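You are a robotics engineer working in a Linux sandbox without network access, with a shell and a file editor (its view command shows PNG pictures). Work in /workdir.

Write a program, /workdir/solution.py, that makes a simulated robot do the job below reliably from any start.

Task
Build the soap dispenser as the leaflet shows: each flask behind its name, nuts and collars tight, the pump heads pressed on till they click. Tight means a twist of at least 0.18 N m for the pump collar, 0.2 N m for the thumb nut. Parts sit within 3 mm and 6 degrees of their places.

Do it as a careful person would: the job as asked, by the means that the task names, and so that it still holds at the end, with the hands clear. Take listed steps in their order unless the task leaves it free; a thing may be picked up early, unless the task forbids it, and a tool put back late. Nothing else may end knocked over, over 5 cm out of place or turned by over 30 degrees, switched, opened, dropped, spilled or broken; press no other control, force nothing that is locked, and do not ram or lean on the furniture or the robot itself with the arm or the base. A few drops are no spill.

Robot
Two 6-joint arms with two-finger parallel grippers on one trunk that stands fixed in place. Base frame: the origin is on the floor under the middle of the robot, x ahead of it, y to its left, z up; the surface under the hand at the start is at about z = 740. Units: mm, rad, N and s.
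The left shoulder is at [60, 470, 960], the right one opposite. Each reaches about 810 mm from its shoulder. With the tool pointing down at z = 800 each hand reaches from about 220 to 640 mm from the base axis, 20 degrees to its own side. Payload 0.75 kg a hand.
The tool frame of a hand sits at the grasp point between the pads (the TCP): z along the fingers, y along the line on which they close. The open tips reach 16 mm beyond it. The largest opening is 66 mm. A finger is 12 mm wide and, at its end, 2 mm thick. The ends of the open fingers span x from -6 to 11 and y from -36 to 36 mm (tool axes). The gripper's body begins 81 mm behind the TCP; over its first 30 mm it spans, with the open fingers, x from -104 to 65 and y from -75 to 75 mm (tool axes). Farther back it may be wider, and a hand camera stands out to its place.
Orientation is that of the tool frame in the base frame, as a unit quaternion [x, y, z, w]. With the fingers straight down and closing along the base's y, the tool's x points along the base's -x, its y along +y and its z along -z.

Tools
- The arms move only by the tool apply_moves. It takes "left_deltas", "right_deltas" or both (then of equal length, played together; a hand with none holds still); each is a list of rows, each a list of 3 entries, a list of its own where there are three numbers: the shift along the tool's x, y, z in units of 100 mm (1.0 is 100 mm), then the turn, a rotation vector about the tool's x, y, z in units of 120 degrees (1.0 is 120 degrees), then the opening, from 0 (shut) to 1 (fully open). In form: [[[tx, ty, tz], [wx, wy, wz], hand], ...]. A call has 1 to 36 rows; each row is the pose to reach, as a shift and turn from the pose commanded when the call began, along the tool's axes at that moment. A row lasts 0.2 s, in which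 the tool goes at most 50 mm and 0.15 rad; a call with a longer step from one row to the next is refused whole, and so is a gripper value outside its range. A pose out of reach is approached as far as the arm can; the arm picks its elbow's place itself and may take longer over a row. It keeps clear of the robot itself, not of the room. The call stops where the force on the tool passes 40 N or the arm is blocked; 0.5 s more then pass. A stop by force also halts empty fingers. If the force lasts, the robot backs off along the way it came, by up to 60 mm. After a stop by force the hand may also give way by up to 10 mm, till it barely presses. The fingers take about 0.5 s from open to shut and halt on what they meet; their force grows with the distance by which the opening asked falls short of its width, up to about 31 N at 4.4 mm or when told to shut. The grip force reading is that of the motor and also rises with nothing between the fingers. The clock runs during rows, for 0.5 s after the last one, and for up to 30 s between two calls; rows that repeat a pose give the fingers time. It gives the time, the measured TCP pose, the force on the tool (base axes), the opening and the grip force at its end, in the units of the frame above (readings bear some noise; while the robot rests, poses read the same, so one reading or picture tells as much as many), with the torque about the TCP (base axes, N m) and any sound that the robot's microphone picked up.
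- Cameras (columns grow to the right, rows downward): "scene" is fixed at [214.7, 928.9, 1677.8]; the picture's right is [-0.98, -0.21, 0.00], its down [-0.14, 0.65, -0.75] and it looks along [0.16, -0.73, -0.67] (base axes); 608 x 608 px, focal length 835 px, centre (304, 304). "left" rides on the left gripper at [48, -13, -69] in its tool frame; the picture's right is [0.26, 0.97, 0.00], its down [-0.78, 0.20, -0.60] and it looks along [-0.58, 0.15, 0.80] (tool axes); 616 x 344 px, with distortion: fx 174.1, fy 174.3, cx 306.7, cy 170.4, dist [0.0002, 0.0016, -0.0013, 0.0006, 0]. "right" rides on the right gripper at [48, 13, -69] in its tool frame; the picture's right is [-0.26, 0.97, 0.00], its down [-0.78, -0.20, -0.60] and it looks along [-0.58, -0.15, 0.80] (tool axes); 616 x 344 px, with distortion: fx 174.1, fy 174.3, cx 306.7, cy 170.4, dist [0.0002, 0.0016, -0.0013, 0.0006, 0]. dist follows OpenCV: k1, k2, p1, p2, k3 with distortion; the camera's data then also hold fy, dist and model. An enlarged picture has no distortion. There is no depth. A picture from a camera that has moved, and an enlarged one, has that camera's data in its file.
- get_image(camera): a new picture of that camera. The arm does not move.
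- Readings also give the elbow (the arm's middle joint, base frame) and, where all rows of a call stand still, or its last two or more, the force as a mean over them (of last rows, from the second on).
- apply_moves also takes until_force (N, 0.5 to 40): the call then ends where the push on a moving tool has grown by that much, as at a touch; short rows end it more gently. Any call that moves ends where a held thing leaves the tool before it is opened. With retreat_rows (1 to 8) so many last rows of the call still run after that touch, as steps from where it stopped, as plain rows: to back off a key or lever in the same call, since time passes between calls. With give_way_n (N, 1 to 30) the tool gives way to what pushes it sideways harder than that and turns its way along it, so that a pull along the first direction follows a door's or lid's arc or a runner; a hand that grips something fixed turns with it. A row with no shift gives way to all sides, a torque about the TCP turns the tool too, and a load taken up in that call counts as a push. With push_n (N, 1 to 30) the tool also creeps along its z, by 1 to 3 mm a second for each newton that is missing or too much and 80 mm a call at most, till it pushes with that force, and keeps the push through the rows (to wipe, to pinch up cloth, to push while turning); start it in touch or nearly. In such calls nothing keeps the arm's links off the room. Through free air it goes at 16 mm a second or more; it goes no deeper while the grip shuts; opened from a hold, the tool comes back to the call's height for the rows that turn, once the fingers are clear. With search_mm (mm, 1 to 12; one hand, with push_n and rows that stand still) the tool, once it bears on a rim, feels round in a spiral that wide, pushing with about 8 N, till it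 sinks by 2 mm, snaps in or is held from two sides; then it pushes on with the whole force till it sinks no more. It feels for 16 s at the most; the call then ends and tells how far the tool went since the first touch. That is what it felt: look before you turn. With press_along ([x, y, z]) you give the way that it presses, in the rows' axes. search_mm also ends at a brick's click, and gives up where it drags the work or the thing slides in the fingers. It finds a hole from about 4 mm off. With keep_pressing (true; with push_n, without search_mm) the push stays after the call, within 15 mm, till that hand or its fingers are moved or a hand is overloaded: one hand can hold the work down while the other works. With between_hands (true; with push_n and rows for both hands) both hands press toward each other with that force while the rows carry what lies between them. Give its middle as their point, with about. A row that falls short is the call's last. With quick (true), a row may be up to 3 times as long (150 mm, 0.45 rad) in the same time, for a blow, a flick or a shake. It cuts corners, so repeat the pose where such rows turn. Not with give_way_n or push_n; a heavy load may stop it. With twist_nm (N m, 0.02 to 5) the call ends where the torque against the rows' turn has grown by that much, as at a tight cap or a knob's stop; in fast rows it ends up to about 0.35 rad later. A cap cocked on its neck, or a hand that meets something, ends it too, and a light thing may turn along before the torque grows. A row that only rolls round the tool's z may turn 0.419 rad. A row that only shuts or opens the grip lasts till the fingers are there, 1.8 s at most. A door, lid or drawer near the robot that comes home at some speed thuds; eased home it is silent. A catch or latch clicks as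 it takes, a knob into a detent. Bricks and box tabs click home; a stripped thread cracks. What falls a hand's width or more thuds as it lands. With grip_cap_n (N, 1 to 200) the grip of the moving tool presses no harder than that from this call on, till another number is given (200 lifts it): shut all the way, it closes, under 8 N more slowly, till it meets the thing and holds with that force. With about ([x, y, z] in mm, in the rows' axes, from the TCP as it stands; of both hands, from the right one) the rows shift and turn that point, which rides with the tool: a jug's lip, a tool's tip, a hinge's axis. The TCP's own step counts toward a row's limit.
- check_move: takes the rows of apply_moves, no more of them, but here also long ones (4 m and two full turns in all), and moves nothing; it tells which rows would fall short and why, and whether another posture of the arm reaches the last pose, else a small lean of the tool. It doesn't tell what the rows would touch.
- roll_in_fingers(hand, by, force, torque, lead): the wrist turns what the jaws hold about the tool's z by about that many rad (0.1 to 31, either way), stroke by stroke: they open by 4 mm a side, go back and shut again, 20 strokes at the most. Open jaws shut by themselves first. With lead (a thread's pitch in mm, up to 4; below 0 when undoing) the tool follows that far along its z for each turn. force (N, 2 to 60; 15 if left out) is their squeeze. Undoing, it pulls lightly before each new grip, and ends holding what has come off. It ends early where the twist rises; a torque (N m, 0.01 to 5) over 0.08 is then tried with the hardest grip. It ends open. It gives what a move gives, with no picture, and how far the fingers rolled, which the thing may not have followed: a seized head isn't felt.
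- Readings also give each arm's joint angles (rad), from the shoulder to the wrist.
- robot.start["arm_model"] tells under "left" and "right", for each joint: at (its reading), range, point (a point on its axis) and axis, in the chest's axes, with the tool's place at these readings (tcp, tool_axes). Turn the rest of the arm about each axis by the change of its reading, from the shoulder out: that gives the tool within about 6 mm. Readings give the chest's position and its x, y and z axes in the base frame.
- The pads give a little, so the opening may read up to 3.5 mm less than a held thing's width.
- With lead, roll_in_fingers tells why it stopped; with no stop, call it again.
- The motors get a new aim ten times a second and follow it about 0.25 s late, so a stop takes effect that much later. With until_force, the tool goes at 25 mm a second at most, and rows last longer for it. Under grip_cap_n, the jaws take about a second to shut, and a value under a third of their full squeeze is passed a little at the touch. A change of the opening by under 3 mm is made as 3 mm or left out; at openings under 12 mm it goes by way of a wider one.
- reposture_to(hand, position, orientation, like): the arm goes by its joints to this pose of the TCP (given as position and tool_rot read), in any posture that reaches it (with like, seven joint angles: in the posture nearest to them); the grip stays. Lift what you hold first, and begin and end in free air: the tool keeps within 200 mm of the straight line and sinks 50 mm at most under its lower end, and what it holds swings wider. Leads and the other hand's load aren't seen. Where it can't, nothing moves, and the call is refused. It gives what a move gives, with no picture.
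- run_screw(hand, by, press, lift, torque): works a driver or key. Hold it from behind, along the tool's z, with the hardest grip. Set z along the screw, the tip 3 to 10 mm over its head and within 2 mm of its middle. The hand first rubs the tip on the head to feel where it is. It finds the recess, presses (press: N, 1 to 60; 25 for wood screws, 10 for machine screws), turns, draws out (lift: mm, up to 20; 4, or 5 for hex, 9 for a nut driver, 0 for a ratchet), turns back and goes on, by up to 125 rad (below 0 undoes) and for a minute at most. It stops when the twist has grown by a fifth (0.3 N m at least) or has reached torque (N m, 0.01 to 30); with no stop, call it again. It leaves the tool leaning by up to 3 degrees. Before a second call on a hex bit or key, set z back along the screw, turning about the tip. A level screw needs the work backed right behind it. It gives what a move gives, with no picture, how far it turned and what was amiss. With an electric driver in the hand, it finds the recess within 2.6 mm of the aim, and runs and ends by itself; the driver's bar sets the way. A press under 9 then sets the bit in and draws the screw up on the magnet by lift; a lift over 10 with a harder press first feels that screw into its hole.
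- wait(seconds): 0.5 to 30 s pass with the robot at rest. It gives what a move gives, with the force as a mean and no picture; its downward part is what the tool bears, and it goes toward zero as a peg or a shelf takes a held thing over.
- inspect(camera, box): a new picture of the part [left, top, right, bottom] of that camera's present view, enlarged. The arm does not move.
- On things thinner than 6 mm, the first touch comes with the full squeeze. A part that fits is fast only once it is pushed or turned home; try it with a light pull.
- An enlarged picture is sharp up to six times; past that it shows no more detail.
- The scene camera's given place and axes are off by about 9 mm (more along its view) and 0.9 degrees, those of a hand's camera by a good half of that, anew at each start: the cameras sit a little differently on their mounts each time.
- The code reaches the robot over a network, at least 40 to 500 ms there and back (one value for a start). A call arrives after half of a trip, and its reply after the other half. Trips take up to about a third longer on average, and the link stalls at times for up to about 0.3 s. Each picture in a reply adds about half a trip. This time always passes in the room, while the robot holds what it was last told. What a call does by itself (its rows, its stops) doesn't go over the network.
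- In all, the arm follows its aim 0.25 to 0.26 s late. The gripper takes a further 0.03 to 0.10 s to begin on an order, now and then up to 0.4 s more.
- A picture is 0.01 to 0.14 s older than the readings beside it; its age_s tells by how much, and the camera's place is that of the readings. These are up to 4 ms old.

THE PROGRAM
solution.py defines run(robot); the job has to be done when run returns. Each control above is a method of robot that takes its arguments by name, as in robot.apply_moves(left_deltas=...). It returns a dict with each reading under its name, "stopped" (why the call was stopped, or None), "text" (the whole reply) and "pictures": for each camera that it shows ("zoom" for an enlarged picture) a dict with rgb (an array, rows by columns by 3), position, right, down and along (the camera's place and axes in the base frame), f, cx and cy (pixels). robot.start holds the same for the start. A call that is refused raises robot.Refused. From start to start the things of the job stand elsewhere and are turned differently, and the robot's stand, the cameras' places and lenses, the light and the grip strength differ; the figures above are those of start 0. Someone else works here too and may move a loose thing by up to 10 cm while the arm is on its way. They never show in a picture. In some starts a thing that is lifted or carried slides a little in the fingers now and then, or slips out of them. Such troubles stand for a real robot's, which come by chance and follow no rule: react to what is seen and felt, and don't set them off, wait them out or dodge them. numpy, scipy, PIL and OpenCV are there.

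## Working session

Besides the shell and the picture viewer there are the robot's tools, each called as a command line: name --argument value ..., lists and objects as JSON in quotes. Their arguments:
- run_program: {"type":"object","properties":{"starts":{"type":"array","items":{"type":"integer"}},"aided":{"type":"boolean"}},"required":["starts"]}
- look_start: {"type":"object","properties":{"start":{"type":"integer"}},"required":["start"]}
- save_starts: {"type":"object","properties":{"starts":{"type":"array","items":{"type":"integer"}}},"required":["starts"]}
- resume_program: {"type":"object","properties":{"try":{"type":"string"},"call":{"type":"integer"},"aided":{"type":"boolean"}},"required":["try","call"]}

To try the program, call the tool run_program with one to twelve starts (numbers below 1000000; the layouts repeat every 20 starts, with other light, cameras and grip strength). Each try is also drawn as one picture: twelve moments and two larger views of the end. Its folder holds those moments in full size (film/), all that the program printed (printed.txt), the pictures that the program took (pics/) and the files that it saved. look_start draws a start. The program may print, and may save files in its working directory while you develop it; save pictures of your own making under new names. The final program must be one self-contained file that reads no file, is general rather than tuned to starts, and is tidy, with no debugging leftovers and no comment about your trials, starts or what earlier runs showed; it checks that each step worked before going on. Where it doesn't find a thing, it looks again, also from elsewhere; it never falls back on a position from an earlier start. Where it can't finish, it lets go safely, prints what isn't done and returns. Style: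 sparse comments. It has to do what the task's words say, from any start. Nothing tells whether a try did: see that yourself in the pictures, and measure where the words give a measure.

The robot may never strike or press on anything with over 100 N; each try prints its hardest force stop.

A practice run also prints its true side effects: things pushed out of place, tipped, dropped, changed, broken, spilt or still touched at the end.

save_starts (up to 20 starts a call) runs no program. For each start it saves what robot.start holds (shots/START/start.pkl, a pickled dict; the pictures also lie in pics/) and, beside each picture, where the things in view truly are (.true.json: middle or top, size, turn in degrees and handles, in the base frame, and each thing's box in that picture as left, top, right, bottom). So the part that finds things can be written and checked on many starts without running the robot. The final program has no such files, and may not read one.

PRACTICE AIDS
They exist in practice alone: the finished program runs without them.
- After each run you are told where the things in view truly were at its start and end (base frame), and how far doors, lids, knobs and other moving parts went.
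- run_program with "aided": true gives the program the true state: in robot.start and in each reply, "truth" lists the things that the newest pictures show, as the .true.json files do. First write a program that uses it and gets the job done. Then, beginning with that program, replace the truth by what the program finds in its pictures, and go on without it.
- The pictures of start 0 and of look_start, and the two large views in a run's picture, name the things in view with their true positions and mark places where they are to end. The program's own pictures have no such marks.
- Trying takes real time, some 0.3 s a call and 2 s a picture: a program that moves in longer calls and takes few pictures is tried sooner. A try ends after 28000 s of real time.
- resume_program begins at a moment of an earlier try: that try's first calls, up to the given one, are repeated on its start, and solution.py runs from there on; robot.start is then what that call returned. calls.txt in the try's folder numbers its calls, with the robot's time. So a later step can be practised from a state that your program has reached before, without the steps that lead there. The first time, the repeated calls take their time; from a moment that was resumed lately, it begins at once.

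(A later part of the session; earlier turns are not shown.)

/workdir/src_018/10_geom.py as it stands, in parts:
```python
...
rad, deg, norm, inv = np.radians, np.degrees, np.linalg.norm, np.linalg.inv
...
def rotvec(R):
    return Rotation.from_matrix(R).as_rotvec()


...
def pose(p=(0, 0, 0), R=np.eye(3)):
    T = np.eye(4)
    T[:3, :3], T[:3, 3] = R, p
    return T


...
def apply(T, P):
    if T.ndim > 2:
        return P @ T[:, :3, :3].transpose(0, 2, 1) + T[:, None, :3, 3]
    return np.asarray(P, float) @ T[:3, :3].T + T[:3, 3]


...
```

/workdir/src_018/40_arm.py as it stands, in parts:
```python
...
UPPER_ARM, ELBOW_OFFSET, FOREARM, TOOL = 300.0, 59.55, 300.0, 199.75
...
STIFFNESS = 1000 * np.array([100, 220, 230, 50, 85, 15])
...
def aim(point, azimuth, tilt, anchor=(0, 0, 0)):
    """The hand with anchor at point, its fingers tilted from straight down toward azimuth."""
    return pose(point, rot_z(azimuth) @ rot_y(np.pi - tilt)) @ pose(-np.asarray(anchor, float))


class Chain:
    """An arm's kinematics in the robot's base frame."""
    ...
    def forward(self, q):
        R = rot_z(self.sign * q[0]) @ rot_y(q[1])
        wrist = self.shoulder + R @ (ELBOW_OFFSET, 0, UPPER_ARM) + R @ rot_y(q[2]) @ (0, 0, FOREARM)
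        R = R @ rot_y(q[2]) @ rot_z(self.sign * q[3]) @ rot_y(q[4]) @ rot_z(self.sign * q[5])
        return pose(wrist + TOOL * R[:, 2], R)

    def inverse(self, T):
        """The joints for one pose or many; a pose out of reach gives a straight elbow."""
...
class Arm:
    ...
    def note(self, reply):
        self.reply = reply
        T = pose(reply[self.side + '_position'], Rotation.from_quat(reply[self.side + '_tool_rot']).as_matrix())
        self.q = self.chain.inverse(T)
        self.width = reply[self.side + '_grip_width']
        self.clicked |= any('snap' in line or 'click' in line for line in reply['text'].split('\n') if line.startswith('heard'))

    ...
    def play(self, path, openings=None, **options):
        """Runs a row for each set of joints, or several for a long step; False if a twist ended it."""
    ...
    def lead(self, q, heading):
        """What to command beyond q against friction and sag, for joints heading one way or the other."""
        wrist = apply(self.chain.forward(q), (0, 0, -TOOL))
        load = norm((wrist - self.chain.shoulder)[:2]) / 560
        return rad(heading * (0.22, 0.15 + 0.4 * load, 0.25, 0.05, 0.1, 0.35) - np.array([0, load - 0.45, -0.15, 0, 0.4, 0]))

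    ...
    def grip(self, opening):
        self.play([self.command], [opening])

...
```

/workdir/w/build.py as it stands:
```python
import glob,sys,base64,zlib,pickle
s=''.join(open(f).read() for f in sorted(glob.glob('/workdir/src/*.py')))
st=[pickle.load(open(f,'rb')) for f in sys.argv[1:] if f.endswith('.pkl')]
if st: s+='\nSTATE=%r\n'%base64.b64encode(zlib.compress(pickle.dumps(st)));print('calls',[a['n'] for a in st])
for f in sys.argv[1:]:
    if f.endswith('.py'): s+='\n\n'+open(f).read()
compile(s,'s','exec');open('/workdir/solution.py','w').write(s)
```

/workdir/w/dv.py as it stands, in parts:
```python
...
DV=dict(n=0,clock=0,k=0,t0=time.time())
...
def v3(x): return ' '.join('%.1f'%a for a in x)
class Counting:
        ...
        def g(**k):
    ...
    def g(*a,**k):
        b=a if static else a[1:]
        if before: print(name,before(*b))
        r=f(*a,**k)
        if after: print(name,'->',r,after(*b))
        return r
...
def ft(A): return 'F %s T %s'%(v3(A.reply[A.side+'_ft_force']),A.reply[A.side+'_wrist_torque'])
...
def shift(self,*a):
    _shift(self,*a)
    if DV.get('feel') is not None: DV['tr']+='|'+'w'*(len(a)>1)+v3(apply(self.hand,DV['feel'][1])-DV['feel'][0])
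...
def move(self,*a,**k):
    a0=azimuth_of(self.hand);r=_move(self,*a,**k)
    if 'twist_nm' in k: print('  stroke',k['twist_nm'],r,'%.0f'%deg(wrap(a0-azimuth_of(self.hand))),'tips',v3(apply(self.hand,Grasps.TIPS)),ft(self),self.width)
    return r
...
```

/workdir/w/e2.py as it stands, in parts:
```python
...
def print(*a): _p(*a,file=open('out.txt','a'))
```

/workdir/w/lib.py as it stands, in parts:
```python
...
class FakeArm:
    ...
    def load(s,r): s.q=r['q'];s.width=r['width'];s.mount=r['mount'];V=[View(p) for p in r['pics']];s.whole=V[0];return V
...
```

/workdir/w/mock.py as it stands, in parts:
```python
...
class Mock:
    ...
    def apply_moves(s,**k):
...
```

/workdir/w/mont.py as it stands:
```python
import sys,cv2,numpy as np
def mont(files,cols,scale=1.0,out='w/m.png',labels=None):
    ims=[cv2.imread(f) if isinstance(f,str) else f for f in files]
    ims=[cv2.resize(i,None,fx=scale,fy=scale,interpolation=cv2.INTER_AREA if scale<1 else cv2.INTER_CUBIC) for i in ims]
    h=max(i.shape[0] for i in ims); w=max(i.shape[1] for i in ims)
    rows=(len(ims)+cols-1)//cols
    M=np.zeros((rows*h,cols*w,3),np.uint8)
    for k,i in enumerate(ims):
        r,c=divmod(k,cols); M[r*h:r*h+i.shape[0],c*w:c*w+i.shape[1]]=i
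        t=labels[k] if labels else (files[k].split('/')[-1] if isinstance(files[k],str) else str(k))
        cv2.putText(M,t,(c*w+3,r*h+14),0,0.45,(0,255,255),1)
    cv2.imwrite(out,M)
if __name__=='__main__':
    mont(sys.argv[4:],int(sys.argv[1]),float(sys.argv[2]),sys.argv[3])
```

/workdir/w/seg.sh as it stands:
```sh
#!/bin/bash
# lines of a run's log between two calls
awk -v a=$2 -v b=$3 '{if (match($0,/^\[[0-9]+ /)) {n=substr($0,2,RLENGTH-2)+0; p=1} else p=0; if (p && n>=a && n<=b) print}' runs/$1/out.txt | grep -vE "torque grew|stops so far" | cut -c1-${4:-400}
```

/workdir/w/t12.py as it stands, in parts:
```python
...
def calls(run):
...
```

```bash
cd /workdir && cat > w/drift3.py <<'E'
exec(open('/workdir/w/lib.py').read())
for s in sys.argv[2:]:
  for st in sorted([pickle.load(open(f,'rb')) for f in glob.glob('runs/%s_start%s/ck_*.pkl'%(sys.argv[1],s))],key=lambda a:a['n']):
    for side,a in zip(('left','right'),st['arms']):
        if side==st['active']:
            c=Chain(side);A,B=c.forward(a['q']),c.forward(a['command'])
            print(s,st['n'],st['tag'][-7:],side[0],np.round(deg(a['q']-a['command']),1),np.round((A-B)[:3,3],1),np.round(deg(rotvec(A[:3,:3]@B[:3,:3].T)),1))
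E
python3 w/drift3.py 018 43 41 44; grep -h "joints allow" runs/018_start43/calls.log | sed 's/[0-9][0-9.]*/N/g' | sort | uniq -c
```

```text
43 28 d_stand l [ 0.3 -0.6  0.9  0.  -0.5  0.3] [-3.2  0.4 -0.2] [-0.2 -0.   0. ]
43 74 et_tray l [ 0.   1.2  0.5  0.7 -0.1 -0.8] [ -5.9   1.4 -12.8] [ 0.5  1.5 -0.5]
43 203 _flasks l [-0.1  1.6  0.2  0.5  0.3 -0.4] [ -2.8   1.1 -19.4] [ 1.   1.8 -0.3]
43 244 et_yoke l [-0.   1.8  0.1  0.4  0.2 -0.2] [ -2.7   0.4 -19. ] [ 0.6  2.  -0.1]
43 538 ew_nuts r [ 0.   1.2  0.3 -0.   0.  -0.3] [ -1.3  -1.  -16.2] [-1.   1.   0.2]
43 732 inserts r [ 0.   1.4  0.  -0.1  0.2 -0.1] [ -1.   -0.5 -17.9] [-1.3  1.   0.2]
43 1135 collars r [-0.   1.9 -0.5  0.4  0.4  0.2] [ -1.    0.8 -18.7] [-0.7  1.7  0.1]
43 1777 s_heads l [ 0.6  0.8 -0.3  0.6 -0.4  0.7] [ 2.8 -5.6 -3.2] [-0.6  0.2  0.3]
43 1778 r_hands l [ 0.4  0.1  0.2  1.1 -0.7 -0.2] [ 1.8 -5.7 -1.6] [-1.1 -0.4 -0.6]
41 28 d_stand l [-0.2 -0.7  0.9 -0.3 -0.5  0.6] [0.3 3.7 0.6] [-0.  -0.4  0.7]
41 75 et_tray l [ 0.1  1.1  0.4 -0.1 -0.   0. ] [ -4.1   2.6 -12.4] [ 0.9  1.2 -0.1]
41 206 _flasks l [ 0.   1.6  0.2  0.   0.2 -0.2] [ -2.1   1.2 -19.8] [ 1.3  1.5 -0.2]
41 247 et_yoke l [-0.   1.4  0.6  0.6 -0.1 -0.8] [ -3.2   0.1 -17. ] [ 0.3  1.5 -0.5]
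41 551 ew_nuts r [-0.   1.1  0.6  0.5 -0.2 -0.8] [ -2.1  -1.1 -16.8] [-1.   0.9  0.4]
41 750 inserts r [-0.   1.3  0.5  0.4 -0.  -0.6] [ -1.6  -1.4 -19.9] [-1.3  1.1  0.2]
41 1168 collars r [-0.   1.2  0.3  0.   0.4 -0.1] [ -1.6  -1.7 -18.4] [-1.4  1.3  0.1]
41 1391 s_heads l [ 0.   2.4 -1.  -0.4  0.3  0.2] [  2.6  -1.4 -20.5] [1.4 1.  0.1]
41 1392 r_hands l [ 0.5  0.5 -0.1  0.6 -0.8  0.5] [ 4.3 -4.2 -1.4] [-0.5 -0.5  0. ]
44 28 d_stand l [ 0.6 -1.   1.1 -0.5 -0.3  0.6] [-4.6  0.7  3.3] [ 0.  -0.6 -0. ]
44 81 et_tray l [-0.   1.2  0.1  0.2  0.2  0. ] [ -3.2   2.8 -12.5] [1.  1.2 0.1]
44 211 _flasks l [-0.   1.6  0.3  1.   0.2 -0.7] [ -3.7   0.3 -21.4] [ 0.9  1.8 -0.5]
44 251 et_yoke l [-0.1  1.2  1.1  0.7 -0.4 -0.8] [ -3.5   1.3 -19.5] [ 0.6  1.6 -0.3]
44 543 ew_nuts r [-0.   1.5 -0.3  0.1  0.6 -0.6] [ -1.9  -0.6 -14.6] [-0.7  1.3  0.7]
44 694 inserts r [ 0.   1.1  0.4  0.7  0.4 -1.1] [ -3.1  -1.1 -15.8] [-1.4  1.3  0.7]
44 1098 collars r [-0.   1.5 -0.1  0.3  0.2 -0.4] [ -1.4  -0.1 -16.2] [-0.8  1.2  0.4]
44 1294 s_heads r [-0.   1.5 -0.  -0.2  0.   0.3] [  0.7  -0.3 -16.5] [-1.1  0.8 -0.2]
44 1295 r_hands r [-0.6  0.2 -0.   1.2 -0.3 -0.7] [ 1.7  1.3 -1. ] [ 1.2 -0.2 -0. ]
    613 left joints allow a turn about the tool's z of: [N, -N]
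    465 right joints allow a turn about the tool's z of: [N, -N]
```

```bash
cd /workdir && cat > w/e6.py <<'E'
def main(W):
    A=W.right;c=A.chain;rng=np.random.default_rng(1)
    Q=lambda p,az,t:c.inverse(aim(p,rad(az),rad(t)))
    qa,qp=Q((330,-420,1050),0,10),Q((470,-100,1000),45,30)
    def short():
        R=c.forward(A.command)[:3,:3];o=[]
        for d in ((1,0,0),(0,1,0),(0,0,1)):
            t=A.robot.check_move(right_deltas=[[(R.T@d*15).tolist(),[0,0,0],1.0]])['text']
            if not o and DV['n']<6: print(t)
            import re
            o.append(re.findall(r'by ([\d.]+) mm',t)[:1])
        return o
    def probe(tag):
        A.move([qa]);A.move([qp]);d=c.forward(A.q)
        print('PROBE',tag,v3((d-c.forward(qp))[:3,3]),'|',v3(deg(A.q-qp)),short())
    probe('0');probe('0')
    for k in range(50): A.shift(np.r_[rng.normal(size=2)*0.4,-2.2 if k<30 else 0.4])
    probe('shifts')
    for k in range(6):
        a=np.linspace(0,3*np.pi,13)[1:]+k*np.pi;A.shift(*np.c_[6*np.cos(a),3*np.sin(a),0*a])
    probe('wiggle')
    for k in range(3): A.move([Q((470,-100,1000),-30,35)]);A.move([Q((470,-100,1000),90,35)])
    probe('turns')
    for k in range(3): A.grip(30);A.grip(0)
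    probe('grips')
    A.move([qa,Q((520,-520,800),0,20),Q((520,-520,765),0,20)],20)
    for k in range(10): A.shift(np.array([0,0,-2.5]));print(v3(c.forward(A.q)[:3,3]),v3(c.forward(A.command)[:3,3]))
    for k in range(4):
        a=np.linspace(0,3*np.pi,13)[1:]+k*np.pi;A.shift(*np.c_[3*np.sin(a),6*np.cos(a),0*a])
    A.move([Q((520,-520,850),0,20)],20)
    probe('contact')
    A.move([qa]);T=c.forward(qp+A.lead(qp,np.sign(qp-qa)))
    A.note(A.robot.reposture_to(hand='right',position=T[:3,3].tolist(),orientation=Rotation.from_matrix(T[:3,:3]).as_quat().tolist()))
    A.command=c.inverse(T)
    print('REPOSTURE',v3((c.forward(A.q)-c.forward(qp))[:3,3]),'|',v3(deg(A.q-qp)),list(A.reply))
    A.play([A.command]);print('HOLD',v3((c.forward(A.q)-c.forward(qp))[:3,3]))
    probe('reposture')
E
python3 w/build.py w/dv.py w/e6.py
```

```text
(no output)
```

run_program --starts '[43]'

```text
start 43: the program ran to its end; ended at 137 s after 111 calls; force stops 1, the hardest at 42 N; side effects: none; picture: runs/019_start43/film.png
truly, at the start (base frame, mm): shampoo flask middle [492.0, 290.0, 809.0], turned -54.0 degrees; pump insert middle [571.0, -89.0, 821.0], turned -89.0 degrees; body wash flask middle [562.0, 351.0, 809.0], turned -88.0 degrees; pump insert middle [572.0, -144.0, 821.0], turned -89.0 degrees; lotion flask middle [465.0, 371.0, 809.0], turned 136.0 degrees; pump insert middle [572.0, -199.0, 821.0], turned -89.0 degrees; locking yoke middle [329.0, 98.0, 766.0], turned -89.0 degrees; drip tray middle [328.0, 323.0, 761.0], turned -53.0 degrees; pump collar middle [490.0, -68.0, 760.0], turned 23.0 degrees; pump head middle [419.0, -80.0, 763.0], turned -62.0 degrees; pump collar middle [487.0, -143.0, 760.0], turned -89.0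 degrees; pump head middle [429.0, -142.0, 763.0], turned -157.0 degrees; pump collar middle [487.0, -206.0, 760.0], turned -89.0 degrees; pump head middle [427.0, -218.0, 763.0], turned -26.0 degrees; thumb nut middle [339.0, -93.0, 758.0], turned 34.0 degrees; thumb nut middle [351.0, -167.0, 758.0], turned -175.0 degrees
truly, at the end (base frame, mm): shampoo flask middle [492.0, 290.0, 809.0], turned -54.0 degrees; pump insert middle [571.0, -89.0, 821.0], turned -89.0 degrees; body wash flask middle [562.0, 351.0, 809.0], turned -88.0 degrees; pump insert middle [572.0, -144.0, 821.0], turned -89.0 degrees; lotion flask middle [465.0, 371.0, 809.0], turned 136.0 degrees; pump insert middle [572.0, -199.0, 821.0], turned -89.0 degrees; locking yoke middle [329.0, 98.0, 766.0], turned -89.0 degrees; drip tray middle [328.0, 323.0, 761.0], turned -53.0 degrees; pump collar middle [490.0, -68.0, 760.0], turned 23.0 degrees; pump head middle [419.0, -80.0, 763.0], turned -62.0 degrees; pump collar middle [487.0, -143.0, 760.0], turned -89.0 degrees; pump head middle [429.0, -142.0, 763.0], turned -157.0 degrees; pump collar middle [487.0, -206.0, 760.0], turned -89.0 degrees; pump head middle [427.0, -218.0, 763.0], turned -26.0 degrees; thumb nut middle [339.0, -93.0, 758.0], turned 34.0 degrees; thumb nut middle [351.0, -167.0, 758.0], turned -175.0 degrees
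```

```bash
cd /workdir; grep -v "stops so far" runs/019_start43/out.txt | grep -vE "^(left_|right_|chest|clock)" | cut -c1-260
```

```text
[5 5s]    TEXT right hand would fall short: row 1 (row 1: the arm is stretched; short by 1360.0 mm and 0.0 rad; no clear posture reaches the last pose from here)
[5 5s] right hand would fall short: row 1 (row 1: the arm is stretched; short by 1360.0 mm and 0.0 rad; no clear posture reaches the last pose from here)
[6 5s]    TEXT right hand would fall short: row 1 (row 1: the arm is stretched; short by 1347.0 mm and 0.0 rad; no clear posture reaches the last pose from here)
[7 5s]    TEXT right hand would fall short: row 1 (row 1: the arm is stretched; short by 1312.0 mm and 0.0 rad; no clear posture reaches the last pose from here)
[7 5s] PROBE 0 -2.8 -2.9 0.9 | -0.0 -0.7 0.8 -0.1 0.2 0.1 [['1360.0'], ['1347.0'], ['1312.0']]
[10 10s]    TEXT right hand would fall short: row 1 (row 1: the arm is stretched; short by 1360.0 mm and 0.0 rad; no clear posture reaches the last pose from here)
[11 10s]    TEXT right hand would fall short: row 1 (row 1: the arm is stretched; short by 1347.0 mm and 0.0 rad; no clear posture reaches the last pose from here)
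[12 10s]    TEXT right hand would fall short: row 1 (row 1: the arm is stretched; short by 1312.0 mm and 0.0 rad; no clear posture reaches the last pose from here)
[12 10s] PROBE 0 -2.4 -0.9 -1.3 | 0.1 -0.3 0.7 -0.2 -0.2 0.2 [['1360.0'], ['1347.0'], ['1312.0']]
[65 54s]    TEXT right hand would fall short: row 1 (row 1: the arm is stretched; short by 1360.0 mm and 0.0 rad; no clear posture reaches the last pose from here)
[66 54s]    TEXT right hand would fall short: row 1 (row 1: the arm is stretched; short by 1348.0 mm and 0.0 rad; no clear posture reaches the last pose from here)
[67 54s]    TEXT right hand would fall short: row 1 (row 1: the arm is stretched; short by 1312.0 mm and 0.0 rad; no clear posture reaches the last pose from here)
[67 54s] PROBE shifts -0.6 0.1 -1.1 | 0.1 -0.1 0.3 -0.3 -0.3 0.3 [['1360.0'], ['1348.0'], ['1312.0']]
[76 77s]    TEXT right hand would fall short: row 1 (row 1: the arm is stretched; short by 1360.0 mm and 0.0 rad; no clear posture reaches the last pose from here)
[77 77s]    TEXT right hand would fall short: row 1 (row 1: the arm is stretched; short by 1348.0 mm and 0.0 rad; no clear posture reaches the last pose from here)
[78 77s]    TEXT right hand would fall short: row 1 (row 1: the arm is stretched; short by 1312.0 mm and 0.0 rad; no clear posture reaches the last pose from here)
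[78 77s] PROBE wiggle -3.1 0.6 0.7 | 0.3 -0.2 0.1 -0.2 0.4 0.3 [['1360.0'], ['1348.0'], ['1312.0']]
[87 109s]    TEXT right hand would fall short: row 1 (row 1: the arm is stretched; short by 1360.0 mm and 0.0 rad; no clear posture reaches the last pose from here)
[88 109s]    TEXT right hand would fall short: row 1 (row 1: the arm is stretched; short by 1348.0 mm and 0.0 rad; no clear posture reaches the last pose from here)
[89 109s]    TEXT right hand would fall short: row 1 (row 1: the arm is stretched; short by 1311.0 mm and 0.0 rad; no clear posture reaches the last pose from here)
[89 109s] PROBE turns -1.4 -0.8 -0.1 | 0.0 -0.2 0.3 -0.0 0.0 0.1 [['1360.0'], ['1348.0'], ['1311.0']]
[98 122s]    TEXT right hand would fall short: row 1 (row 1: the arm is stretched; short by 1359.0 mm and 0.0 rad; no clear posture reaches the last pose from here)
[99 122s]    TEXT right hand would fall short: row 1 (row 1: the arm is stretched; short by 1348.0 mm and 0.0 rad; no clear posture reaches the last pose from here)
[100 122s]    TEXT right hand would fall short: row 1 (row 1: the arm is stretched; short by 1310.0 mm and 0.0 rad; no clear posture reaches the last pose from here)
[100 122s] PROBE grips -3.4 -2.1 0.9 | 0.1 -0.7 0.9 -0.2 0.0 0.2 [['1359.0'], ['1348.0'], ['1310.0']]
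[103 131s] 519.2 -515.7 761.0 520.4 -522.0 761.4
[104 132s] 518.8 -515.7 758.9 520.4 -522.0 758.9
[105 132s] 519.2 -515.8 757.6 520.4 -522.0 756.4
[106 133s] 519.3 -515.9 757.4 520.4 -522.0 753.9
[107 134s] 519.4 -515.9 757.3 520.4 -522.0 751.4
[108 135s] 519.5 -516.0 757.2 520.4 -522.0 748.9
[109 136s] 519.7 -516.1 757.1 520.4 -522.0 746.4
[110 136s] 519.6 -516.4 757.1 520.4 -522.0 743.9
[111 137s]    TEXT stopped in row 1 (right hand): the force on the tool passed its limit at 42 N (the readings are from after the stop); the commanded pose is now the me
[111 137s] Traceback (most recent call last):
  File "solution.py", line 1709, in run
    try: main(worker(robot))
         ~~~~^^^^^^^^^^^^^^^
  File "solution.py", line 1740, in main
    for k in range(10): A.shift(np.array([0,0,-2.5]));print(v3(c.forward(A.q)[:3,3]),v3(c.forward(A.command)[:3,3]))
                        ~~~~~~~^^^^^^^^^^^^^^^^^^^^^^
  File "solution.py", line 1665, in shift
    _shift(self,*a)
    ~~~~~~^^^^^^^^^
  File "solution.py", line 738, in shift
    self.nudge(*map(pose, offsets))
    ~~~~~~~~~~^^^^^^^^^^^^^^^^^^^^^
  File "solution.py", line 735, in nudge
    self.play([self.chain.inverse(inv(base) @ motion @ base @ T) for motion in motions])
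    ~~~~~~~~~^^^^^^^^^^^^^^^^^^^^^^^^^^^^^^^^^^^^^^^^^^^^^^^^^^^^^^^^^^^^^^^^^^^^^^^^^^^
  File "solution.py", line 686, in play
    raise Trouble(f'the {self.side} arm was stopped: {self.reply["text"]}')
<run_path>.Trouble: the right arm was stopped: clock: 137.3
right joints allow a turn about the tool's z of: [3.316, -2.618]
stopped in row 1 (right hand): the force on the tool passed its limit at 42 N (the readings are from after the stop); the commanded pose is now the measured one

[111 137s] END real 80 moves 74 pics 1
```

```bash
cd /workdir && grep -E "^#|right_ft_force|right_joint a" runs/019_start43/calls.log | tail -33 | paste - - - | cut -c1-200; python3 - <<'E'
import re
t=open('/workdir/runs/018_start48/calls.log').read().split('\n#')
for c in t:
    n=int(c.split()[0].strip('#'))
    if 655<=n<=663: print(n,re.search('right_ft_force.*',c).group(0))
E
```

```text
#101 apply_moves {'right_deltas': 36}	right_ft_force: [-6.6, 1.0, 2.3]	right_joint angles: [-0.126, 0.494, 0.0, 1.925, 0.164, 0.386, -0.271]
#102 apply_moves {'right_deltas': 1}	right_ft_force: [-3.5, 1.9, 3.2]	right_joint angles: [-0.126, 0.545, 0.0, 1.925, 0.19, 0.332, -0.295]
#103 apply_moves {'right_deltas': 1}	right_ft_force: [-2.9, 1.0, 3.0]	right_joint angles: [-0.126, 0.552, 0.0, 1.925, 0.197, 0.323, -0.302]
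#104 apply_moves {'right_deltas': 1}	right_ft_force: [-4.7, 2.0, 3.1]	right_joint angles: [-0.126, 0.557, 0.0, 1.925, 0.199, 0.319, -0.304]
#105 apply_moves {'right_deltas': 1}	right_ft_force: [-5.8, 1.7, 7.8]	right_joint angles: [-0.127, 0.56, 0.0, 1.925, 0.204, 0.314, -0.309]
#106 apply_moves {'right_deltas': 1}	right_ft_force: [-9.1, 1.0, 13.5]	right_joint angles: [-0.127, 0.56, 0.0, 1.925, 0.208, 0.314, -0.314]
#107 apply_moves {'right_deltas': 1}	right_ft_force: [-12.2, 1.7, 17.6]	right_joint angles: [-0.127, 0.56, 0.0, 1.925, 0.211, 0.312, -0.318]
#108 apply_moves {'right_deltas': 1}	right_ft_force: [-14.2, -0.1, 21.5]	right_joint angles: [-0.127, 0.562, 0.0, 1.925, 0.211, 0.312, -0.318]
#109 apply_moves {'right_deltas': 1}	right_ft_force: [-15.3, 1.1, 27.4]	right_joint angles: [-0.129, 0.562, 0.0, 1.925, 0.22, 0.311, -0.326]
#110 apply_moves {'right_deltas': 1}	right_ft_force: [-18.5, 2.9, 31.3]	right_joint angles: [-0.129, 0.562, 0.0, 1.925, 0.223, 0.311, -0.33]
#111 apply_moves {'right_deltas': 1}	right_ft_force: [-3.0, 1.6, 2.5]	right_joint angles: [-0.133, 0.56, 0.0, 1.923, 0.222, 0.312, -0.33]
655 right_ft_force: [0.4, 1.3, 4.0]
656 right_ft_force: [0.2, 1.4, 5.8]
657 right_ft_force: [0.0, 1.9, 9.2]
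658 right_ft_force: [3.0, 4.1, 13.7]
659 right_ft_force: [3.4, 4.1, 17.2]
660 right_ft_force: [5.6, 4.6, 21.8]
661 right_ft_force: [7.4, 5.0, 25.9]
662 right_ft_force: [9.8, 2.9, 27.6]
663 right_ft_force: [11.4, 0.3, 29.7]
```

```bash
cd /workdir && cat > w/e6.py <<'E'
import re
def main(W):
    A=W.right;c=A.chain;rng=np.random.default_rng(1)
    Q=lambda p,az,t:c.inverse(aim(p,rad(az),rad(t)))
    qa,qp=Q((400,-250,1050),20,20),Q((470,-100,1000),45,30)
    def short():
        T=c.forward(A.command);o=[];w=apply(T,(0,0,-TOOL))-c.shoulder
        for d in ((1,0,0),(0,1,0),(0.3,0.3,1)):
            d=np.array(d)/norm(d);m=[]
            for e in (0,.25,.5,.75):
                t=A.robot.r.check_move(right_deltas=[[(T[:3,:3].T@(d*(700+e)-w)/100).tolist(),[0,0,0],1.0]])['text']
                m+=[float(x)-e for x in re.findall(r'by ([\d.]+) mm',t)[:1]]
            o.append(np.mean(m))
        return v3(o)
    def probe(tag):
        A.move([qa]);A.move([qp]);d=c.forward(A.q)
        print('PROBE',tag,v3((d-c.forward(qp))[:3,3]),'|',v3(deg(A.q-qp)),'|',short())
    probe('0');probe('0')
    print(v3(deg(A.q)))
    for k in range(30): A.note(A.robot.apply_moves(right_deltas=[[[0,0,0],[0,0,0.00045],1.0]]))
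    print('tiny turns, 1.6 deg',v3(deg(A.q)))
    A.note(A.robot.apply_moves(right_deltas=[[[0,0,0],[0,0,-0.0135],1.0]]))
    probe('tiny')
    for k in range(40): A.shift(np.r_[rng.normal(size=2)*0.4,-2.2 if k<30 else 0.4])
    probe('shifts')
    for k in range(3): A.move([Q((470,-100,1000),-30,35)]);A.move([Q((470,-100,1000),90,35)])
    probe('turns')
    for k in range(3): A.move([Q((470,-100,1000),-30,35)],twist_nm=3);A.move([Q((470,-100,1000),90,35)])
    probe('twists')
    for k in range(3): A.grip(30);A.grip(0)
    probe('grips')
    A.move([qa,Q((620,-520,850),0,20),Q((620,-520,765),0,20)],30)
    for k in range(7): A.shift(np.array([0,0,-2.5]))
    print(ft(A))
    for k in range(4):
        a=np.linspace(0,3*np.pi,13)[1:]+k*np.pi;A.shift(*np.c_[3*np.sin(a),6*np.cos(a),0*a])
    A.move([Q((620,-520,850),0,20)],20)
    probe('contact')
    for k in range(2):
        A.move([qa]);T=c.forward(qp+A.lead(qp,np.sign(qp-qa)))
        if k: A.move([qp])
        A.note(A.robot.reposture_to(hand='right',position=T[:3,3].tolist(),orientation=Rotation.from_matrix(T[:3,:3]).as_quat().tolist()))
        A.command=c.inverse(T)
        print('REPOSTURE',v3((c.forward(A.q)-c.forward(qp))[:3,3]),'|',v3(deg(A.q-qp)),'|',short(),list(A.reply))
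        A.play([A.command]);print('HOLD',v3((c.forward(A.q)-c.forward(qp))[:3,3]))
        probe('reposture')
E
python3 w/build.py w/dv.py w/e6.py
python3 - <<'E'
import re,glob,numpy as np
for f in sorted(glob.glob('/workdir/runs/018_*/calls.log')):
    F=[];t=open(f).read().split('\n#')
    for c in t:
        h=c.split('\n')[0];s='left' if 'left_d' in h else 'right'
        if "deltas': 1}" in h and float(re.search(s+'_grasp_force: (.*)',c).group(1))<10: F.append(eval(re.search(s+'_ft_force: (.*)',c).group(1))[2])
    print(f[-12:-10],np.percentile(F,[5,50,95,100]).round(1),end='; ')
E
```

```text
40 [-0.3  2.2  3.5  4.1]; 41 [-0.8  2.3  3.6  4.2]; 42 [-0.7  2.3  3.5  4.7]; 43 [-0.7  2.4  3.5  4.3]; 44 [-1.1  2.7  3.8  4.3]; 45 [-0.8  2.2  3.8  4.7]; 46 [-0.9  2.5  3.7  4.6]; 47 [-0.9  2.3  3.4  4.7]; 48 [-0.7  2.2  3.5  3.9]; 49 [-1.1  2.3  3.6  4.4]; 50 [-0.6  2.4  3.7  4.4]; 51 [-0.9  2.4  3.8  5. ]; 
```

run_program --starts '[43]'

```text
start 43: the program ran to its end; ended at 190 s after 275 calls; force stops 0; side effects: none; picture: runs/020_start43/film.png
truly, at the start (base frame, mm): shampoo flask middle [492.0, 290.0, 809.0], turned -54.0 degrees; pump insert middle [571.0, -89.0, 821.0], turned -89.0 degrees; body wash flask middle [562.0, 351.0, 809.0], turned -88.0 degrees; pump insert middle [572.0, -144.0, 821.0], turned -89.0 degrees; lotion flask middle [465.0, 371.0, 809.0], turned 136.0 degrees; pump insert middle [572.0, -199.0, 821.0], turned -89.0 degrees; locking yoke middle [329.0, 98.0, 766.0], turned -89.0 degrees; drip tray middle [328.0, 323.0, 761.0], turned -53.0 degrees; pump collar middle [490.0, -68.0, 760.0], turned 23.0 degrees; pump head middle [419.0, -80.0, 763.0], turned -62.0 degrees; pump collar middle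 [487.0, -143.0, 760.0], turned -89.0 degrees; pump head middle [429.0, -142.0, 763.0], turned -157.0 degrees; pump collar middle [487.0, -206.0, 760.0], turned -89.0 degrees; pump head middle [427.0, -218.0, 763.0], turned -26.0 degrees; thumb nut middle [339.0, -93.0, 758.0], turned 34.0 degrees; thumb nut middle [351.0, -167.0, 758.0], turned -175.0 degrees
truly, at the end (base frame, mm): shampoo flask middle [492.0, 290.0, 809.0], turned -54.0 degrees; pump insert middle [571.0, -89.0, 821.0], turned -89.0 degrees; body wash flask middle [562.0, 351.0, 809.0], turned -88.0 degrees; pump insert middle [572.0, -144.0, 821.0], turned -89.0 degrees; lotion flask middle [465.0, 371.0, 809.0], turned 136.0 degrees; pump insert middle [572.0, -199.0, 821.0], turned -89.0 degrees; locking yoke middle [329.0, 98.0, 766.0], turned -89.0 degrees; drip tray middle [328.0, 323.0, 761.0], turned -53.0 degrees; pump collar middle [490.0, -68.0, 760.0], turned 23.0 degrees; pump head middle [419.0, -80.0, 763.0], turned -62.0 degrees; pump collar middle [487.0, -143.0, 760.0], turned -89.0 degrees; pump head middle [429.0, -142.0, 763.0], turned -157.0 degrees; pump collar middle [487.0, -206.0, 760.0], turned -89.0 degrees; pump head middle [427.0, -218.0, 763.0], turned -26.0 degrees; thumb nut middle [339.0, -93.0, 758.0], turned 34.0 degrees; thumb nut middle [351.0, -167.0, 758.0], turned -175.0 degrees
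```

```bash
cd /workdir; grep -v "stops so far" runs/020_start43/out.txt | grep -vE "^(left_|right_|chest|clock)" | cut -c1-420; grep -A3 reposture runs/020_start43/calls.log | grep -E "clock"; grep -B20 reposture runs/020_start43/calls.log | grep -E "clock"
```

```text
[4 4s] PROBE 0 -0.7 -2.4 -1.6 | -0.0 -0.3 0.7 -0.5 -0.3 0.4 | 149.6 150.6 144.6
[6 8s] PROBE 0 0.2 -2.3 -1.3 | -0.1 -0.1 0.3 -0.3 0.0 0.1 | 149.6 150.6 144.9
[6 8s] 41.3 19.5 80.3 2.0 50.6 -4.4
[36 32s] tiny turns, 1.6 deg 41.3 19.5 80.2 2.3 50.1 -4.0
[39 36s] PROBE tiny -2.6 -1.0 -1.6 | 0.3 -0.3 0.7 -0.6 -0.1 0.4 | 150.6 149.9 144.6
[81 70s] PROBE shifts -2.6 -3.5 -1.3 | -0.0 -0.7 1.2 -0.2 -0.3 0.0 | 149.6 149.9 143.9
[89 102s] PROBE turns 0.4 -4.1 0.2 | -0.3 -0.4 0.5 -0.2 0.0 -0.2 | 150.1 149.6 144.4
[90 105s]   stroke 3 True 75 tips -45.5 -142.5 982.7 F -7.3 -11.6 -2.0 T [0.06, 0.07, 0.07] 65.9
[92 114s]   stroke 3 True 120 tips -45.2 -142.4 983.9 F -7.9 -12.0 -3.4 T [0.08, 0.02, 0.06] 65.9
[94 124s]   stroke 3 True 119 tips -45.0 -142.5 983.3 F -7.1 -11.7 -3.1 T [0.07, 0.05, 0.15] 65.9
[97 133s] PROBE twists -2.0 -3.0 -1.0 | 0.0 -0.7 1.2 -0.3 -0.6 0.2 | 149.6 149.6 144.1
[105 142s] PROBE grips -0.5 -3.0 -3.0 | -0.1 -0.2 0.7 -0.3 -0.1 -0.1 | 149.6 149.6 143.6
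[113 154s] F -17.8 2.0 19.4 T [0.0, 0.48, 0.02]
[120 172s] PROBE contact -1.3 -3.1 -2.2 | -0.0 -0.4 0.9 -0.5 -0.2 0.2 | 149.1 149.4 143.9
[122 175s] REPOSTURE -2.5 -2.5 -11.8 | -0.0 0.6 0.8 0.1 0.2 -0.1 | 147.6 147.9 144.6 ['stopped', 'text', 'clock', 'left_position', 'left_tool_rot', 'left_ft_force', 'left_wrist_torque', 'left_grip_width', 'left_grasp_force', 'left_joint angles', 'left_elbow', 'right_position', 'right_tool_rot', 'right_ft_force', 'right_wrist_torque', 'right_grip_width', 'right_grasp_force', 'right_joint angles', 'right_elbow', 'chest
[123 177s] HOLD -1.5 -1.2 -10.9
[125 180s] PROBE reposture -2.8 -2.4 -12.7 | 0.1 0.6 1.0 -0.3 -0.0 0.2 | 147.6 148.1 143.9
[128 184s] REPOSTURE -1.9 -1.9 -12.1 | 0.0 0.5 1.1 -0.1 -0.5 -0.1 | 147.6 147.9 144.6 ['stopped', 'text', 'clock', 'left_position', 'left_tool_rot', 'left_ft_force', 'left_wrist_torque', 'left_grip_width', 'left_grasp_force', 'left_joint angles', 'left_elbow', 'right_position', 'right_tool_rot', 'right_ft_force', 'right_wrist_torque', 'right_grip_width', 'right_grasp_force', 'right_joint angles', 'right_elbow', 'ches
[129 186s] HOLD -1.7 -1.7 -11.8
[131 189s] PROBE reposture -0.8 -3.6 -11.6 | -0.2 0.6 0.9 -0.1 -0.0 0.1 | 148.1 148.1 144.9
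[131 189s] END real 118 moves 98 pics 1
clock: 175.1
clock: 184.3
clock: 173.9
clock: 183.6
```

```bash
cd /workdir && cat > w/calls.py <<'E'
import re,sys
for c in open('/workdir/runs/%s/calls.log'%sys.argv[1]).read().split('\n#'):
    n=int(c.split()[0].strip('#'));h=c.split('\n')[0];s='left' if 'left_d' in h else 'right'
    if int(sys.argv[2])<=n<=int(sys.argv[3]): print(n,s[0],h.split(': ',1)[1][:-1],*[re.search(s+'_'+k+': (.*)',c).group(1).replace(',','') for k in('position','joint angles','ft_force')])
E
w/seg.sh 018_start43 975 1013 330; python3 w/calls.py 018_start43 994 1013
```

```text
[975 1333s]   stroke 0.28 False 27 tips 6.2 60.0 874.3 F 1.3 0.0 -0.5 T [-0.05, 0.05, -0.1] 30.7
[978 1336s] screw -> True collar
[980 1336s]   sight left True 0.78/526 -0.4 -0.5 1.3 | 0.2 0.1 -0.2
[980 1336s]   match collar 0.93/208 -0.1 -0.1 0.3 0.0 -0.0 0.0 @ 1.9 59.9 866.9
[980 1336s] sits -> True collar -0.1 -0.1 0.0 0.0 0.0 0.0
[980 1336s] put collar 0.8 -60.3 872.9 ========
[980 1336s] survey right (-60, -280, 770)
[984 1342s]   sight right True 0.83/517 0.3 -1.7 -0.5 | -0.3 0.0 0.0
[984 1342s] reach_for collar right cost 1.4 direct True tilt 37 az -20 at -51.2 -307.2 752.0
[987 1346s]   sight right True 0.92/218 -0.4 1.4 -0.9 | 0.4 0.1 -0.1
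[987 1346s]   match collar 0.96/267 0.8 0.2 0.3 -0.1 -0.1 -0.0 @ -51.2 -307.2 752.0
[990 1348s]   sight right True 0.90/216 0.4 -0.3 -0.1 | 0.0 0.0 0.1
[990 1348s]   match collar 0.95/263 0.6 0.4 0.3 -0.0 -0.0 -0.0 @ -50.4 -307.1 752.3
[995 1352s] reach_for -> None -1.0 0.1 -1.3
[996 1353s] take -> None width 31.1
[999 1357s]   sight right True 0.77/277 -1.3 -0.4 -0.6 | -0.3 0.1 0.2
[999 1357s]   match collar 0.93/207 0.1 -0.1 -0.7 0.8 0.2 -0.6 @ 12.6 -59.9 924.9
[1002 1359s]   sight right True 0.69/356 -0.1 -0.4 0.3 | -0.1 0.0 -0.1
[1002 1359s]   match collar 0.95/210 0.0 0.0 -0.0 -0.0 0.2 0.0 @ 9.7 -57.2 900.6
[1002 1359s]   pose err 5.9 -7.2 27.7 -0.8 0.4 0.3 az 50
[1011 1369s]   feel collar False |4.9 -1.3 21.6|3.2 -1.8 18.4|0.7 0.0 15.7|0.7 -0.5 14.2|-0.0 -0.9 12.5|0.3 -0.6 12.9|0.4 -0.1 13.0|w-2.9 2.6 14.5|-2.9 2.5 14.4 rot -0.8 -0.4 0.5
994 r 1 [484.2 -217.3 772.4] [0.752 0.665 0.0 1.756 -1.0 0.675 1.92] [1.7 0.9 1.5]
995 r 1 [483.3 -217.2 770.0] [0.754 0.67 0.0 1.756 -1.007 0.672 1.929] [1.9 0.4 3.5]
996 r 1 [483.2 -217.0 769.8] [0.754 0.67 0.0 1.758 -1.009 0.67 1.929] [-0.6 -1.2 3.8]
997 r 18 [547.7 27.9 946.9] [0.771 0.92 0.0 0.62 0.106 0.944 -0.155] [2.2 1.3 4.5]
1000 r 3 [546.0 31.3 922.1] [0.771 0.935 0.0 0.672 0.134 0.881 -0.171] [15.9 15.4 -0.5]
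1003 r 1 [542.4 26.8 915.9] [0.771 0.899 0.0 0.764 0.138 0.826 -0.175] [14.1 14.3 -0.4]
1004 r 1 [540.8 26.2 912.6] [0.771 0.89 0.0 0.789 0.138 0.806 -0.175] [13.8 13.1 -0.8]
1005 r 1 [538.4 28.0 909.9] [0.777 0.888 0.0 0.805 0.138 0.792 -0.175] [12.7 11.4 -1.2]
1006 r 1 [538.5 27.5 908.4] [0.777 0.887 0.0 0.812 0.138 0.785 -0.173] [14.3 13.1 -0.2]
1007 r 1 [537.8 27.1 906.7] [0.777 0.885 0.0 0.822 0.138 0.78 -0.173] [14.7 12.7 -1.4]
1008 r 1 [538.1 27.3 907.1] [0.777 0.883 0.0 0.822 0.138 0.777 -0.173] [9.0 8.5 -0.4]
1009 r 1 [538.2 27.7 907.2] [0.777 0.883 0.0 0.824 0.138 0.77 -0.173] [12.1 9.1 -0.4]
1010 r 12 [535.0 30.3 908.7] [0.782 0.878 0.0 0.831 0.143 0.768 -0.175] [9.0 9.5 0.2]
1011 r 1 [535.0 30.2 908.6] [0.782 0.878 0.0 0.831 0.143 0.766 -0.175] [6.4 6.8 0.2]
1012 r 3 [547.8 31.0 946.1] [0.768 0.918 0.0 0.634 0.138 0.916 -0.164] [1.0 1.7 3.2]
```

```bash
cd /workdir && cat > w/drift4.py <<'E'
exec(open('/workdir/w/lib.py').read())
import re
def tau(c,q,F,M):
    T=c.forward(q);J=[]
    for d in 1e-5*np.eye(6):
        U=c.forward(q+d);J.append(np.r_[(U-T)[:3,3],rotvec(U[:3,:3]@T[:3,:3].T)]/1e-5)
    return np.array(J)@np.r_[F,1000*np.array(M)]
if __name__=='__main__':
 for s in sys.argv[2:]:
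  C={int(c.split()[0].strip('#')):c for c in open('runs/%s_start%s/calls.log'%(sys.argv[1],s)).read().split('\n#')}
  for side,k in(('left',0),('right',1)):
   last=None
   for st in sorted([pickle.load(open(f,'rb')) for f in glob.glob('runs/%s_start%s/ck_*.pkl'%(sys.argv[1],s))],key=lambda a:a['n']):
    a=st['arms'][k];n=max(m for m in C if m<=st['n']);g=lambda k:eval(re.search(side+'_'+k+': (.*)',C[n]).group(1))
    if last is not None and np.allclose(last,a['command']): continue
    last=a['command'];c=Chain(side);q=c.inverse(pose(g('position'),Rotation.from_quat(g('tool_rot')).as_matrix()))
    t=tau(c,q,g('ft_force'),g('wrist_torque'));N=a['command']+t/STIFFNESS
    stops=sum('now the measured' in C[m] and side+'_deltas' in C[m] for m in C if m<=n)
    print(s,side[0],st['tag'][-5:],'stops',stops,'tau/K',' '.join('%4.1f'%x for x in deg(t/STIFFNESS)),'| sag',' '.join('%4.1f'%x for x in deg(N-q)),'|',' '.join('%4.0f'%x for x in (c.forward(N)-c.forward(q))[:3,3]),'q3 %.1f'%q[2])
E
python3 w/drift4.py 018 43 41
```

```text
43 l stand stops 0 tau/K  0.2  0.2  0.7  0.3  1.0  0.3 | sag -0.0  0.8 -0.2  0.3  1.5 -0.0 |   -3    3   -6 q3 1.4
43 l _tray stops 0 tau/K  0.0  0.7  0.3 -0.2 -0.0 -0.3 | sag  0.0 -0.5 -0.2 -0.9  0.0  0.6 |    3    1    5 q3 1.5
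43 l lasks stops 0 tau/K -0.1  0.5  0.3 -0.2  0.1 -0.2 | sag -0.0 -1.1  0.0 -0.7 -0.2  0.2 |    2    1   12 q3 0.9
43 l _yoke stops 0 tau/K -0.2  0.6  0.3 -0.4 -0.0 -0.3 | sag -0.2 -1.3  0.2 -0.9 -0.3 -0.1 |    3    3   11 q3 1.0
43 l _nuts stops 2 tau/K -0.1  0.0  0.0 -0.1 -0.1 -0.2 | sag  0.0  0.3 -0.2 -1.1 -0.1 -0.5 |    1    4   -1 q3 1.9
43 l serts stops 2 tau/K  0.2 -0.0 -0.5  0.3 -0.8 -0.5 | sag  0.1 -0.3 -0.6 -0.8 -0.2 -0.3 |    2    3    5 q3 1.9
43 l llars stops 6 tau/K  0.1  0.0 -0.1  0.1 -0.1 -0.2 | sag -0.2  0.3 -0.5 -0.8  0.2 -0.6 |    2    4    1 q3 1.9
43 l heads stops 6 tau/K -0.1 -0.0 -0.6  0.2 -1.0  0.3 | sag -0.6 -0.8 -0.3 -0.4 -0.6 -0.4 |    3    5    7 q3 1.8
43 l hands stops 6 tau/K  0.1 -0.1 -0.5  0.1 -0.8 -0.4 | sag -0.3 -0.1 -0.8 -1.0 -0.2 -0.1 |    3    5    5 q3 1.9
43 r stand stops 0 tau/K  0.1 -0.1 -0.4  0.2 -0.7  0.4 | sag  0.3 -0.2 -0.6 -0.5 -0.3  0.5 |    3   -0    4 q3 1.9
43 r _nuts stops 2 tau/K -0.2  0.7  0.4 -0.5  0.1 -0.2 | sag -0.2 -0.5  0.1 -0.4  0.1  0.1 |    2   -3    5 q3 0.9
43 r serts stops 2 tau/K  0.1  0.9  0.5 -0.1  0.4 -0.1 | sag  0.0 -0.6  0.5  0.0  0.2 -0.0 |   -2   -1    3 q3 1.0
43 r llars stops 4 tau/K -0.1  0.8  0.4 -0.5  0.0 -0.1 | sag -0.1 -1.0  0.9 -0.9 -0.4 -0.2 |    1   -3    5 q3 0.7
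43 r heads stops 4 tau/K  0.2 -0.1 -0.6  0.2 -0.9 -0.5 | sag  0.8  0.1 -1.2 -1.4 -0.5  0.4 |    6   -2    6 q3 1.9
41 l stand stops 0 tau/K -0.2  0.1  0.7 -0.0  1.2  0.4 | sag -0.1  0.8 -0.3  0.3  1.7 -0.2 |   -3    3   -6 q3 1.4
41 l _tray stops 0 tau/K  0.1  0.6  0.3 -0.1  0.0 -0.3 | sag  0.0 -0.5 -0.1 -0.0  0.0 -0.4 |    1   -1    5 q3 1.4
41 l lasks stops 0 tau/K  0.1  0.7  0.4 -0.1  0.1 -0.2 | sag  0.1 -0.9  0.2 -0.1 -0.0  0.0 |   -0   -0    9 q3 0.9
41 l _yoke stops 0 tau/K -0.1  0.5  0.2 -0.4 -0.2 -0.2 | sag -0.1 -0.9 -0.4 -0.9 -0.1  0.6 |    4    2   10 q3 1.0
41 l _nuts stops 2 tau/K -0.1  0.0  0.1 -0.1  0.1 -0.1 | sag -0.2  0.7 -0.4 -0.9  0.6 -0.5 |    0    4   -2 q3 1.9
41 l serts stops 2 tau/K  0.1 -0.0 -0.3  0.0 -0.6 -0.3 | sag -0.2  0.3 -0.5 -0.7 -0.2 -0.3 |    3    4    2 q3 1.9
41 l llars stops 6 tau/K  0.1  0.0  0.2  0.1  0.2  0.1 | sag -0.0  0.0  0.0 -0.6  0.9  0.1 |   -3    2   -0 q3 1.9
41 l heads stops 6 tau/K  0.2  0.7  0.4  0.3  0.2  0.2 | sag  0.1 -1.7  1.4  0.7 -0.1  0.0 |   -6    1    9 q3 1.0
41 l hands stops 6 tau/K  0.1 -0.1 -0.5  0.1 -0.9  0.4 | sag -0.4 -0.5 -0.4 -0.4 -0.1 -0.1 |    1    4    5 q3 1.9
41 r stand stops 0 tau/K  0.3 -0.0 -0.5  0.5 -0.8  0.2 | sag  0.7 -0.8 -0.5 -0.6 -0.7  0.9 |    3    1    7 q3 1.9
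41 r _nuts stops 2 tau/K -0.0  0.7  0.4 -0.2  0.3 -0.2 | sag -0.0 -0.4 -0.2 -0.6  0.5  0.6 |    0   -1    6 q3 1.1
41 r serts stops 2 tau/K -0.3  0.8  0.5 -0.3  0.3 -0.2 | sag -0.3 -0.5  0.0 -0.7  0.4  0.4 |    2   -3    5 q3 1.1
41 r llars stops 4 tau/K -0.4  0.8  0.4 -0.2  0.3 -0.1 | sag -0.3 -0.4  0.1 -0.3 -0.1 -0.0 |    3   -3    5 q3 0.8
41 r heads stops 4 tau/K  0.0 -0.1 -0.6  0.1 -0.9  0.3 | sag  0.9  0.3 -1.5 -1.2 -0.4  0.8 |    7   -0    6 q3 1.9
```

```bash
cd /workdir && cat > w/drift.py <<'E'
import glob,re,sys,numpy as np
H=dict(tray=20,flask=52,yoke=40,nut=24,insert=115,collar=32,head=28)
for f in sorted(glob.glob('runs/%s_*/out.txt'%sys.argv[1])):
    if sys.argv[2:] and f.split('start')[1][:-8] not in sys.argv[2:]: continue
    L=open(f).read().split('\n');out={'l':[],'r':[]};new=0
    C={int(c.split()[0].strip('#')):c for c in open(f[:-7]+'calls.log').read().split('\n#')}
    for i,l in enumerate(L):
        if '] put ' in l: T=np.array(l.split()[-4:-1],float);k=l.split()[-5]
        if 'reach_for' in l and 'cost' in l: side=l.split(' cost')[0].split()[-1];direct='direct True' in l
        if 'stroke 0.2' in l and 'False' in l: out[side[0]].append('*')
        if 'take ->' in l: new=direct
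        if ' sight ' in l: c=np.array(l.split('|')[0].split()[-3:],float)
        if new and ' match ' in l:
            new=0;e=np.array(l.split()[-3:],float)-c-T-[0,0,H[k]+14];m=1 if side=='right' else -1
            n=int(l.split()[0][1:]);q=eval(re.search(side+'_joint angles: (.*)',C[n-2]).group(1))
            out[side[0]].append('%s(%.0f %.0f %.0f)%.1f'%(k[0],.7*(e[0]+m*e[1]),.7*(m*e[1]-e[0]),e[2],q[3]))
    for s in 'lr': print(f.split('start')[1][:2],s,' '.join(out[s][:15]))
E
python3 w/drift.py 018 40 41 43 44 49 51
```

```text
40 l t(1 1 3)1.5 f(-1 1 2)1.5 f(1 1 5)1.0 f(-2 -0 -3)1.0 y(-1 -1 1)1.1 n(0 -1 -3)1.7 * * c(0 -0 6)1.5 * h(3 -1 -3)1.4 h(1 -0 0)1.4
40 r n(0 1 1)1.3 * i(-1 1 9)0.8 i(0 -1 6)0.8 i(-1 -2 3)1.0 c(0 -1 8)0.8 c(3 4 2)1.1 * h(1 0 3)0.7
41 l t(2 -1 4)1.3 f(2 -1 4)1.3 f(2 3 4)1.0 f(2 -0 4)0.8 y(2 -1 2)0.9 n(-0 -0 -3)1.5 * i(3 -4 1)1.3 c(4 -2 3)1.4 * c(1 -1 6)1.3 * h(4 -5 -3)1.1 h(5 0 2)1.2 h(3 -2 0)1.0
41 r n(4 -1 2)0.9 * i(-4 -3 6)0.6 i(-3 2 1)0.8 c(7 -0 8)0.7 *
43 l t(2 1 4)1.4 f(3 1 2)1.4 f(4 1 9)0.9 f(-0 -0 -5)0.8 y(0 -0 1)0.9 n(-0 0 -6)1.6 * i(5 -4 1)1.3 c(6 -1 1)1.2 * c(-1 1 5)1.4 * h(5 -0 3)0.7 h(5 2 -2)1.1 h(4 -0 3)0.7
43 r n(1 1 2)1.0 * i(2 1 9)0.6 i(2 -3 4)0.6 c(10 -9 7)0.6 *
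44 l t(2 0 6)1.1 f(2 3 4)1.2 f(-0 4 3)0.8 f(0 6 12)0.8 y(-0 -1 1)0.8 n(3 -0 1)1.0 * * c(1 1 11)1.2 * h(3 -4 -4)1.0 h(2 -2 -4)1.3
44 r n(-1 0 0)1.2 * i(0 3 6)0.6 i(-1 -2 10)0.8 i(-0 5 1)1.0 c(-2 4 12)0.8 c(6 -1 4)0.9 * h(0 0 6)0.8
49 l t(2 0 3)1.0 f(0 3 2)1.1 f(-1 2 -7)0.8 f(1 2 3)0.7 y(-1 -3 -2)0.6 n(-1 -0 -6)1.3 * i(1 1 -3)1.1 c(2 5 -4)0.7 * c(1 -0 8)1.0 * h(4 -6 -1)1.2 h(5 -2 -0)1.0
49 r n(3 -0 0)1.1 * i(-1 -3 7)0.5 i(1 -2 5)0.7 c(4 -0 6)0.9 * h(1 -1 7)0.7
51 l t(3 2 3)0.9 f(0 0 -0)1.0 f(2 2 5)0.9 f(1 6 2)0.8 n(-2 -0 -5)1.3 * * c(1 -2 8)1.0 * h(2 -3 5)1.0
51 r y(0 -6 -5)0.7 n(-1 0 -3)1.3 * i(-2 3 -7)0.7 i(-1 0 3)0.8 i(-1 -0 0)1.0 c(1 -1 8)0.7 c(4 5 10)1.0 * h(1 0 2)0.8 h(-0 -1 4)0.8
```

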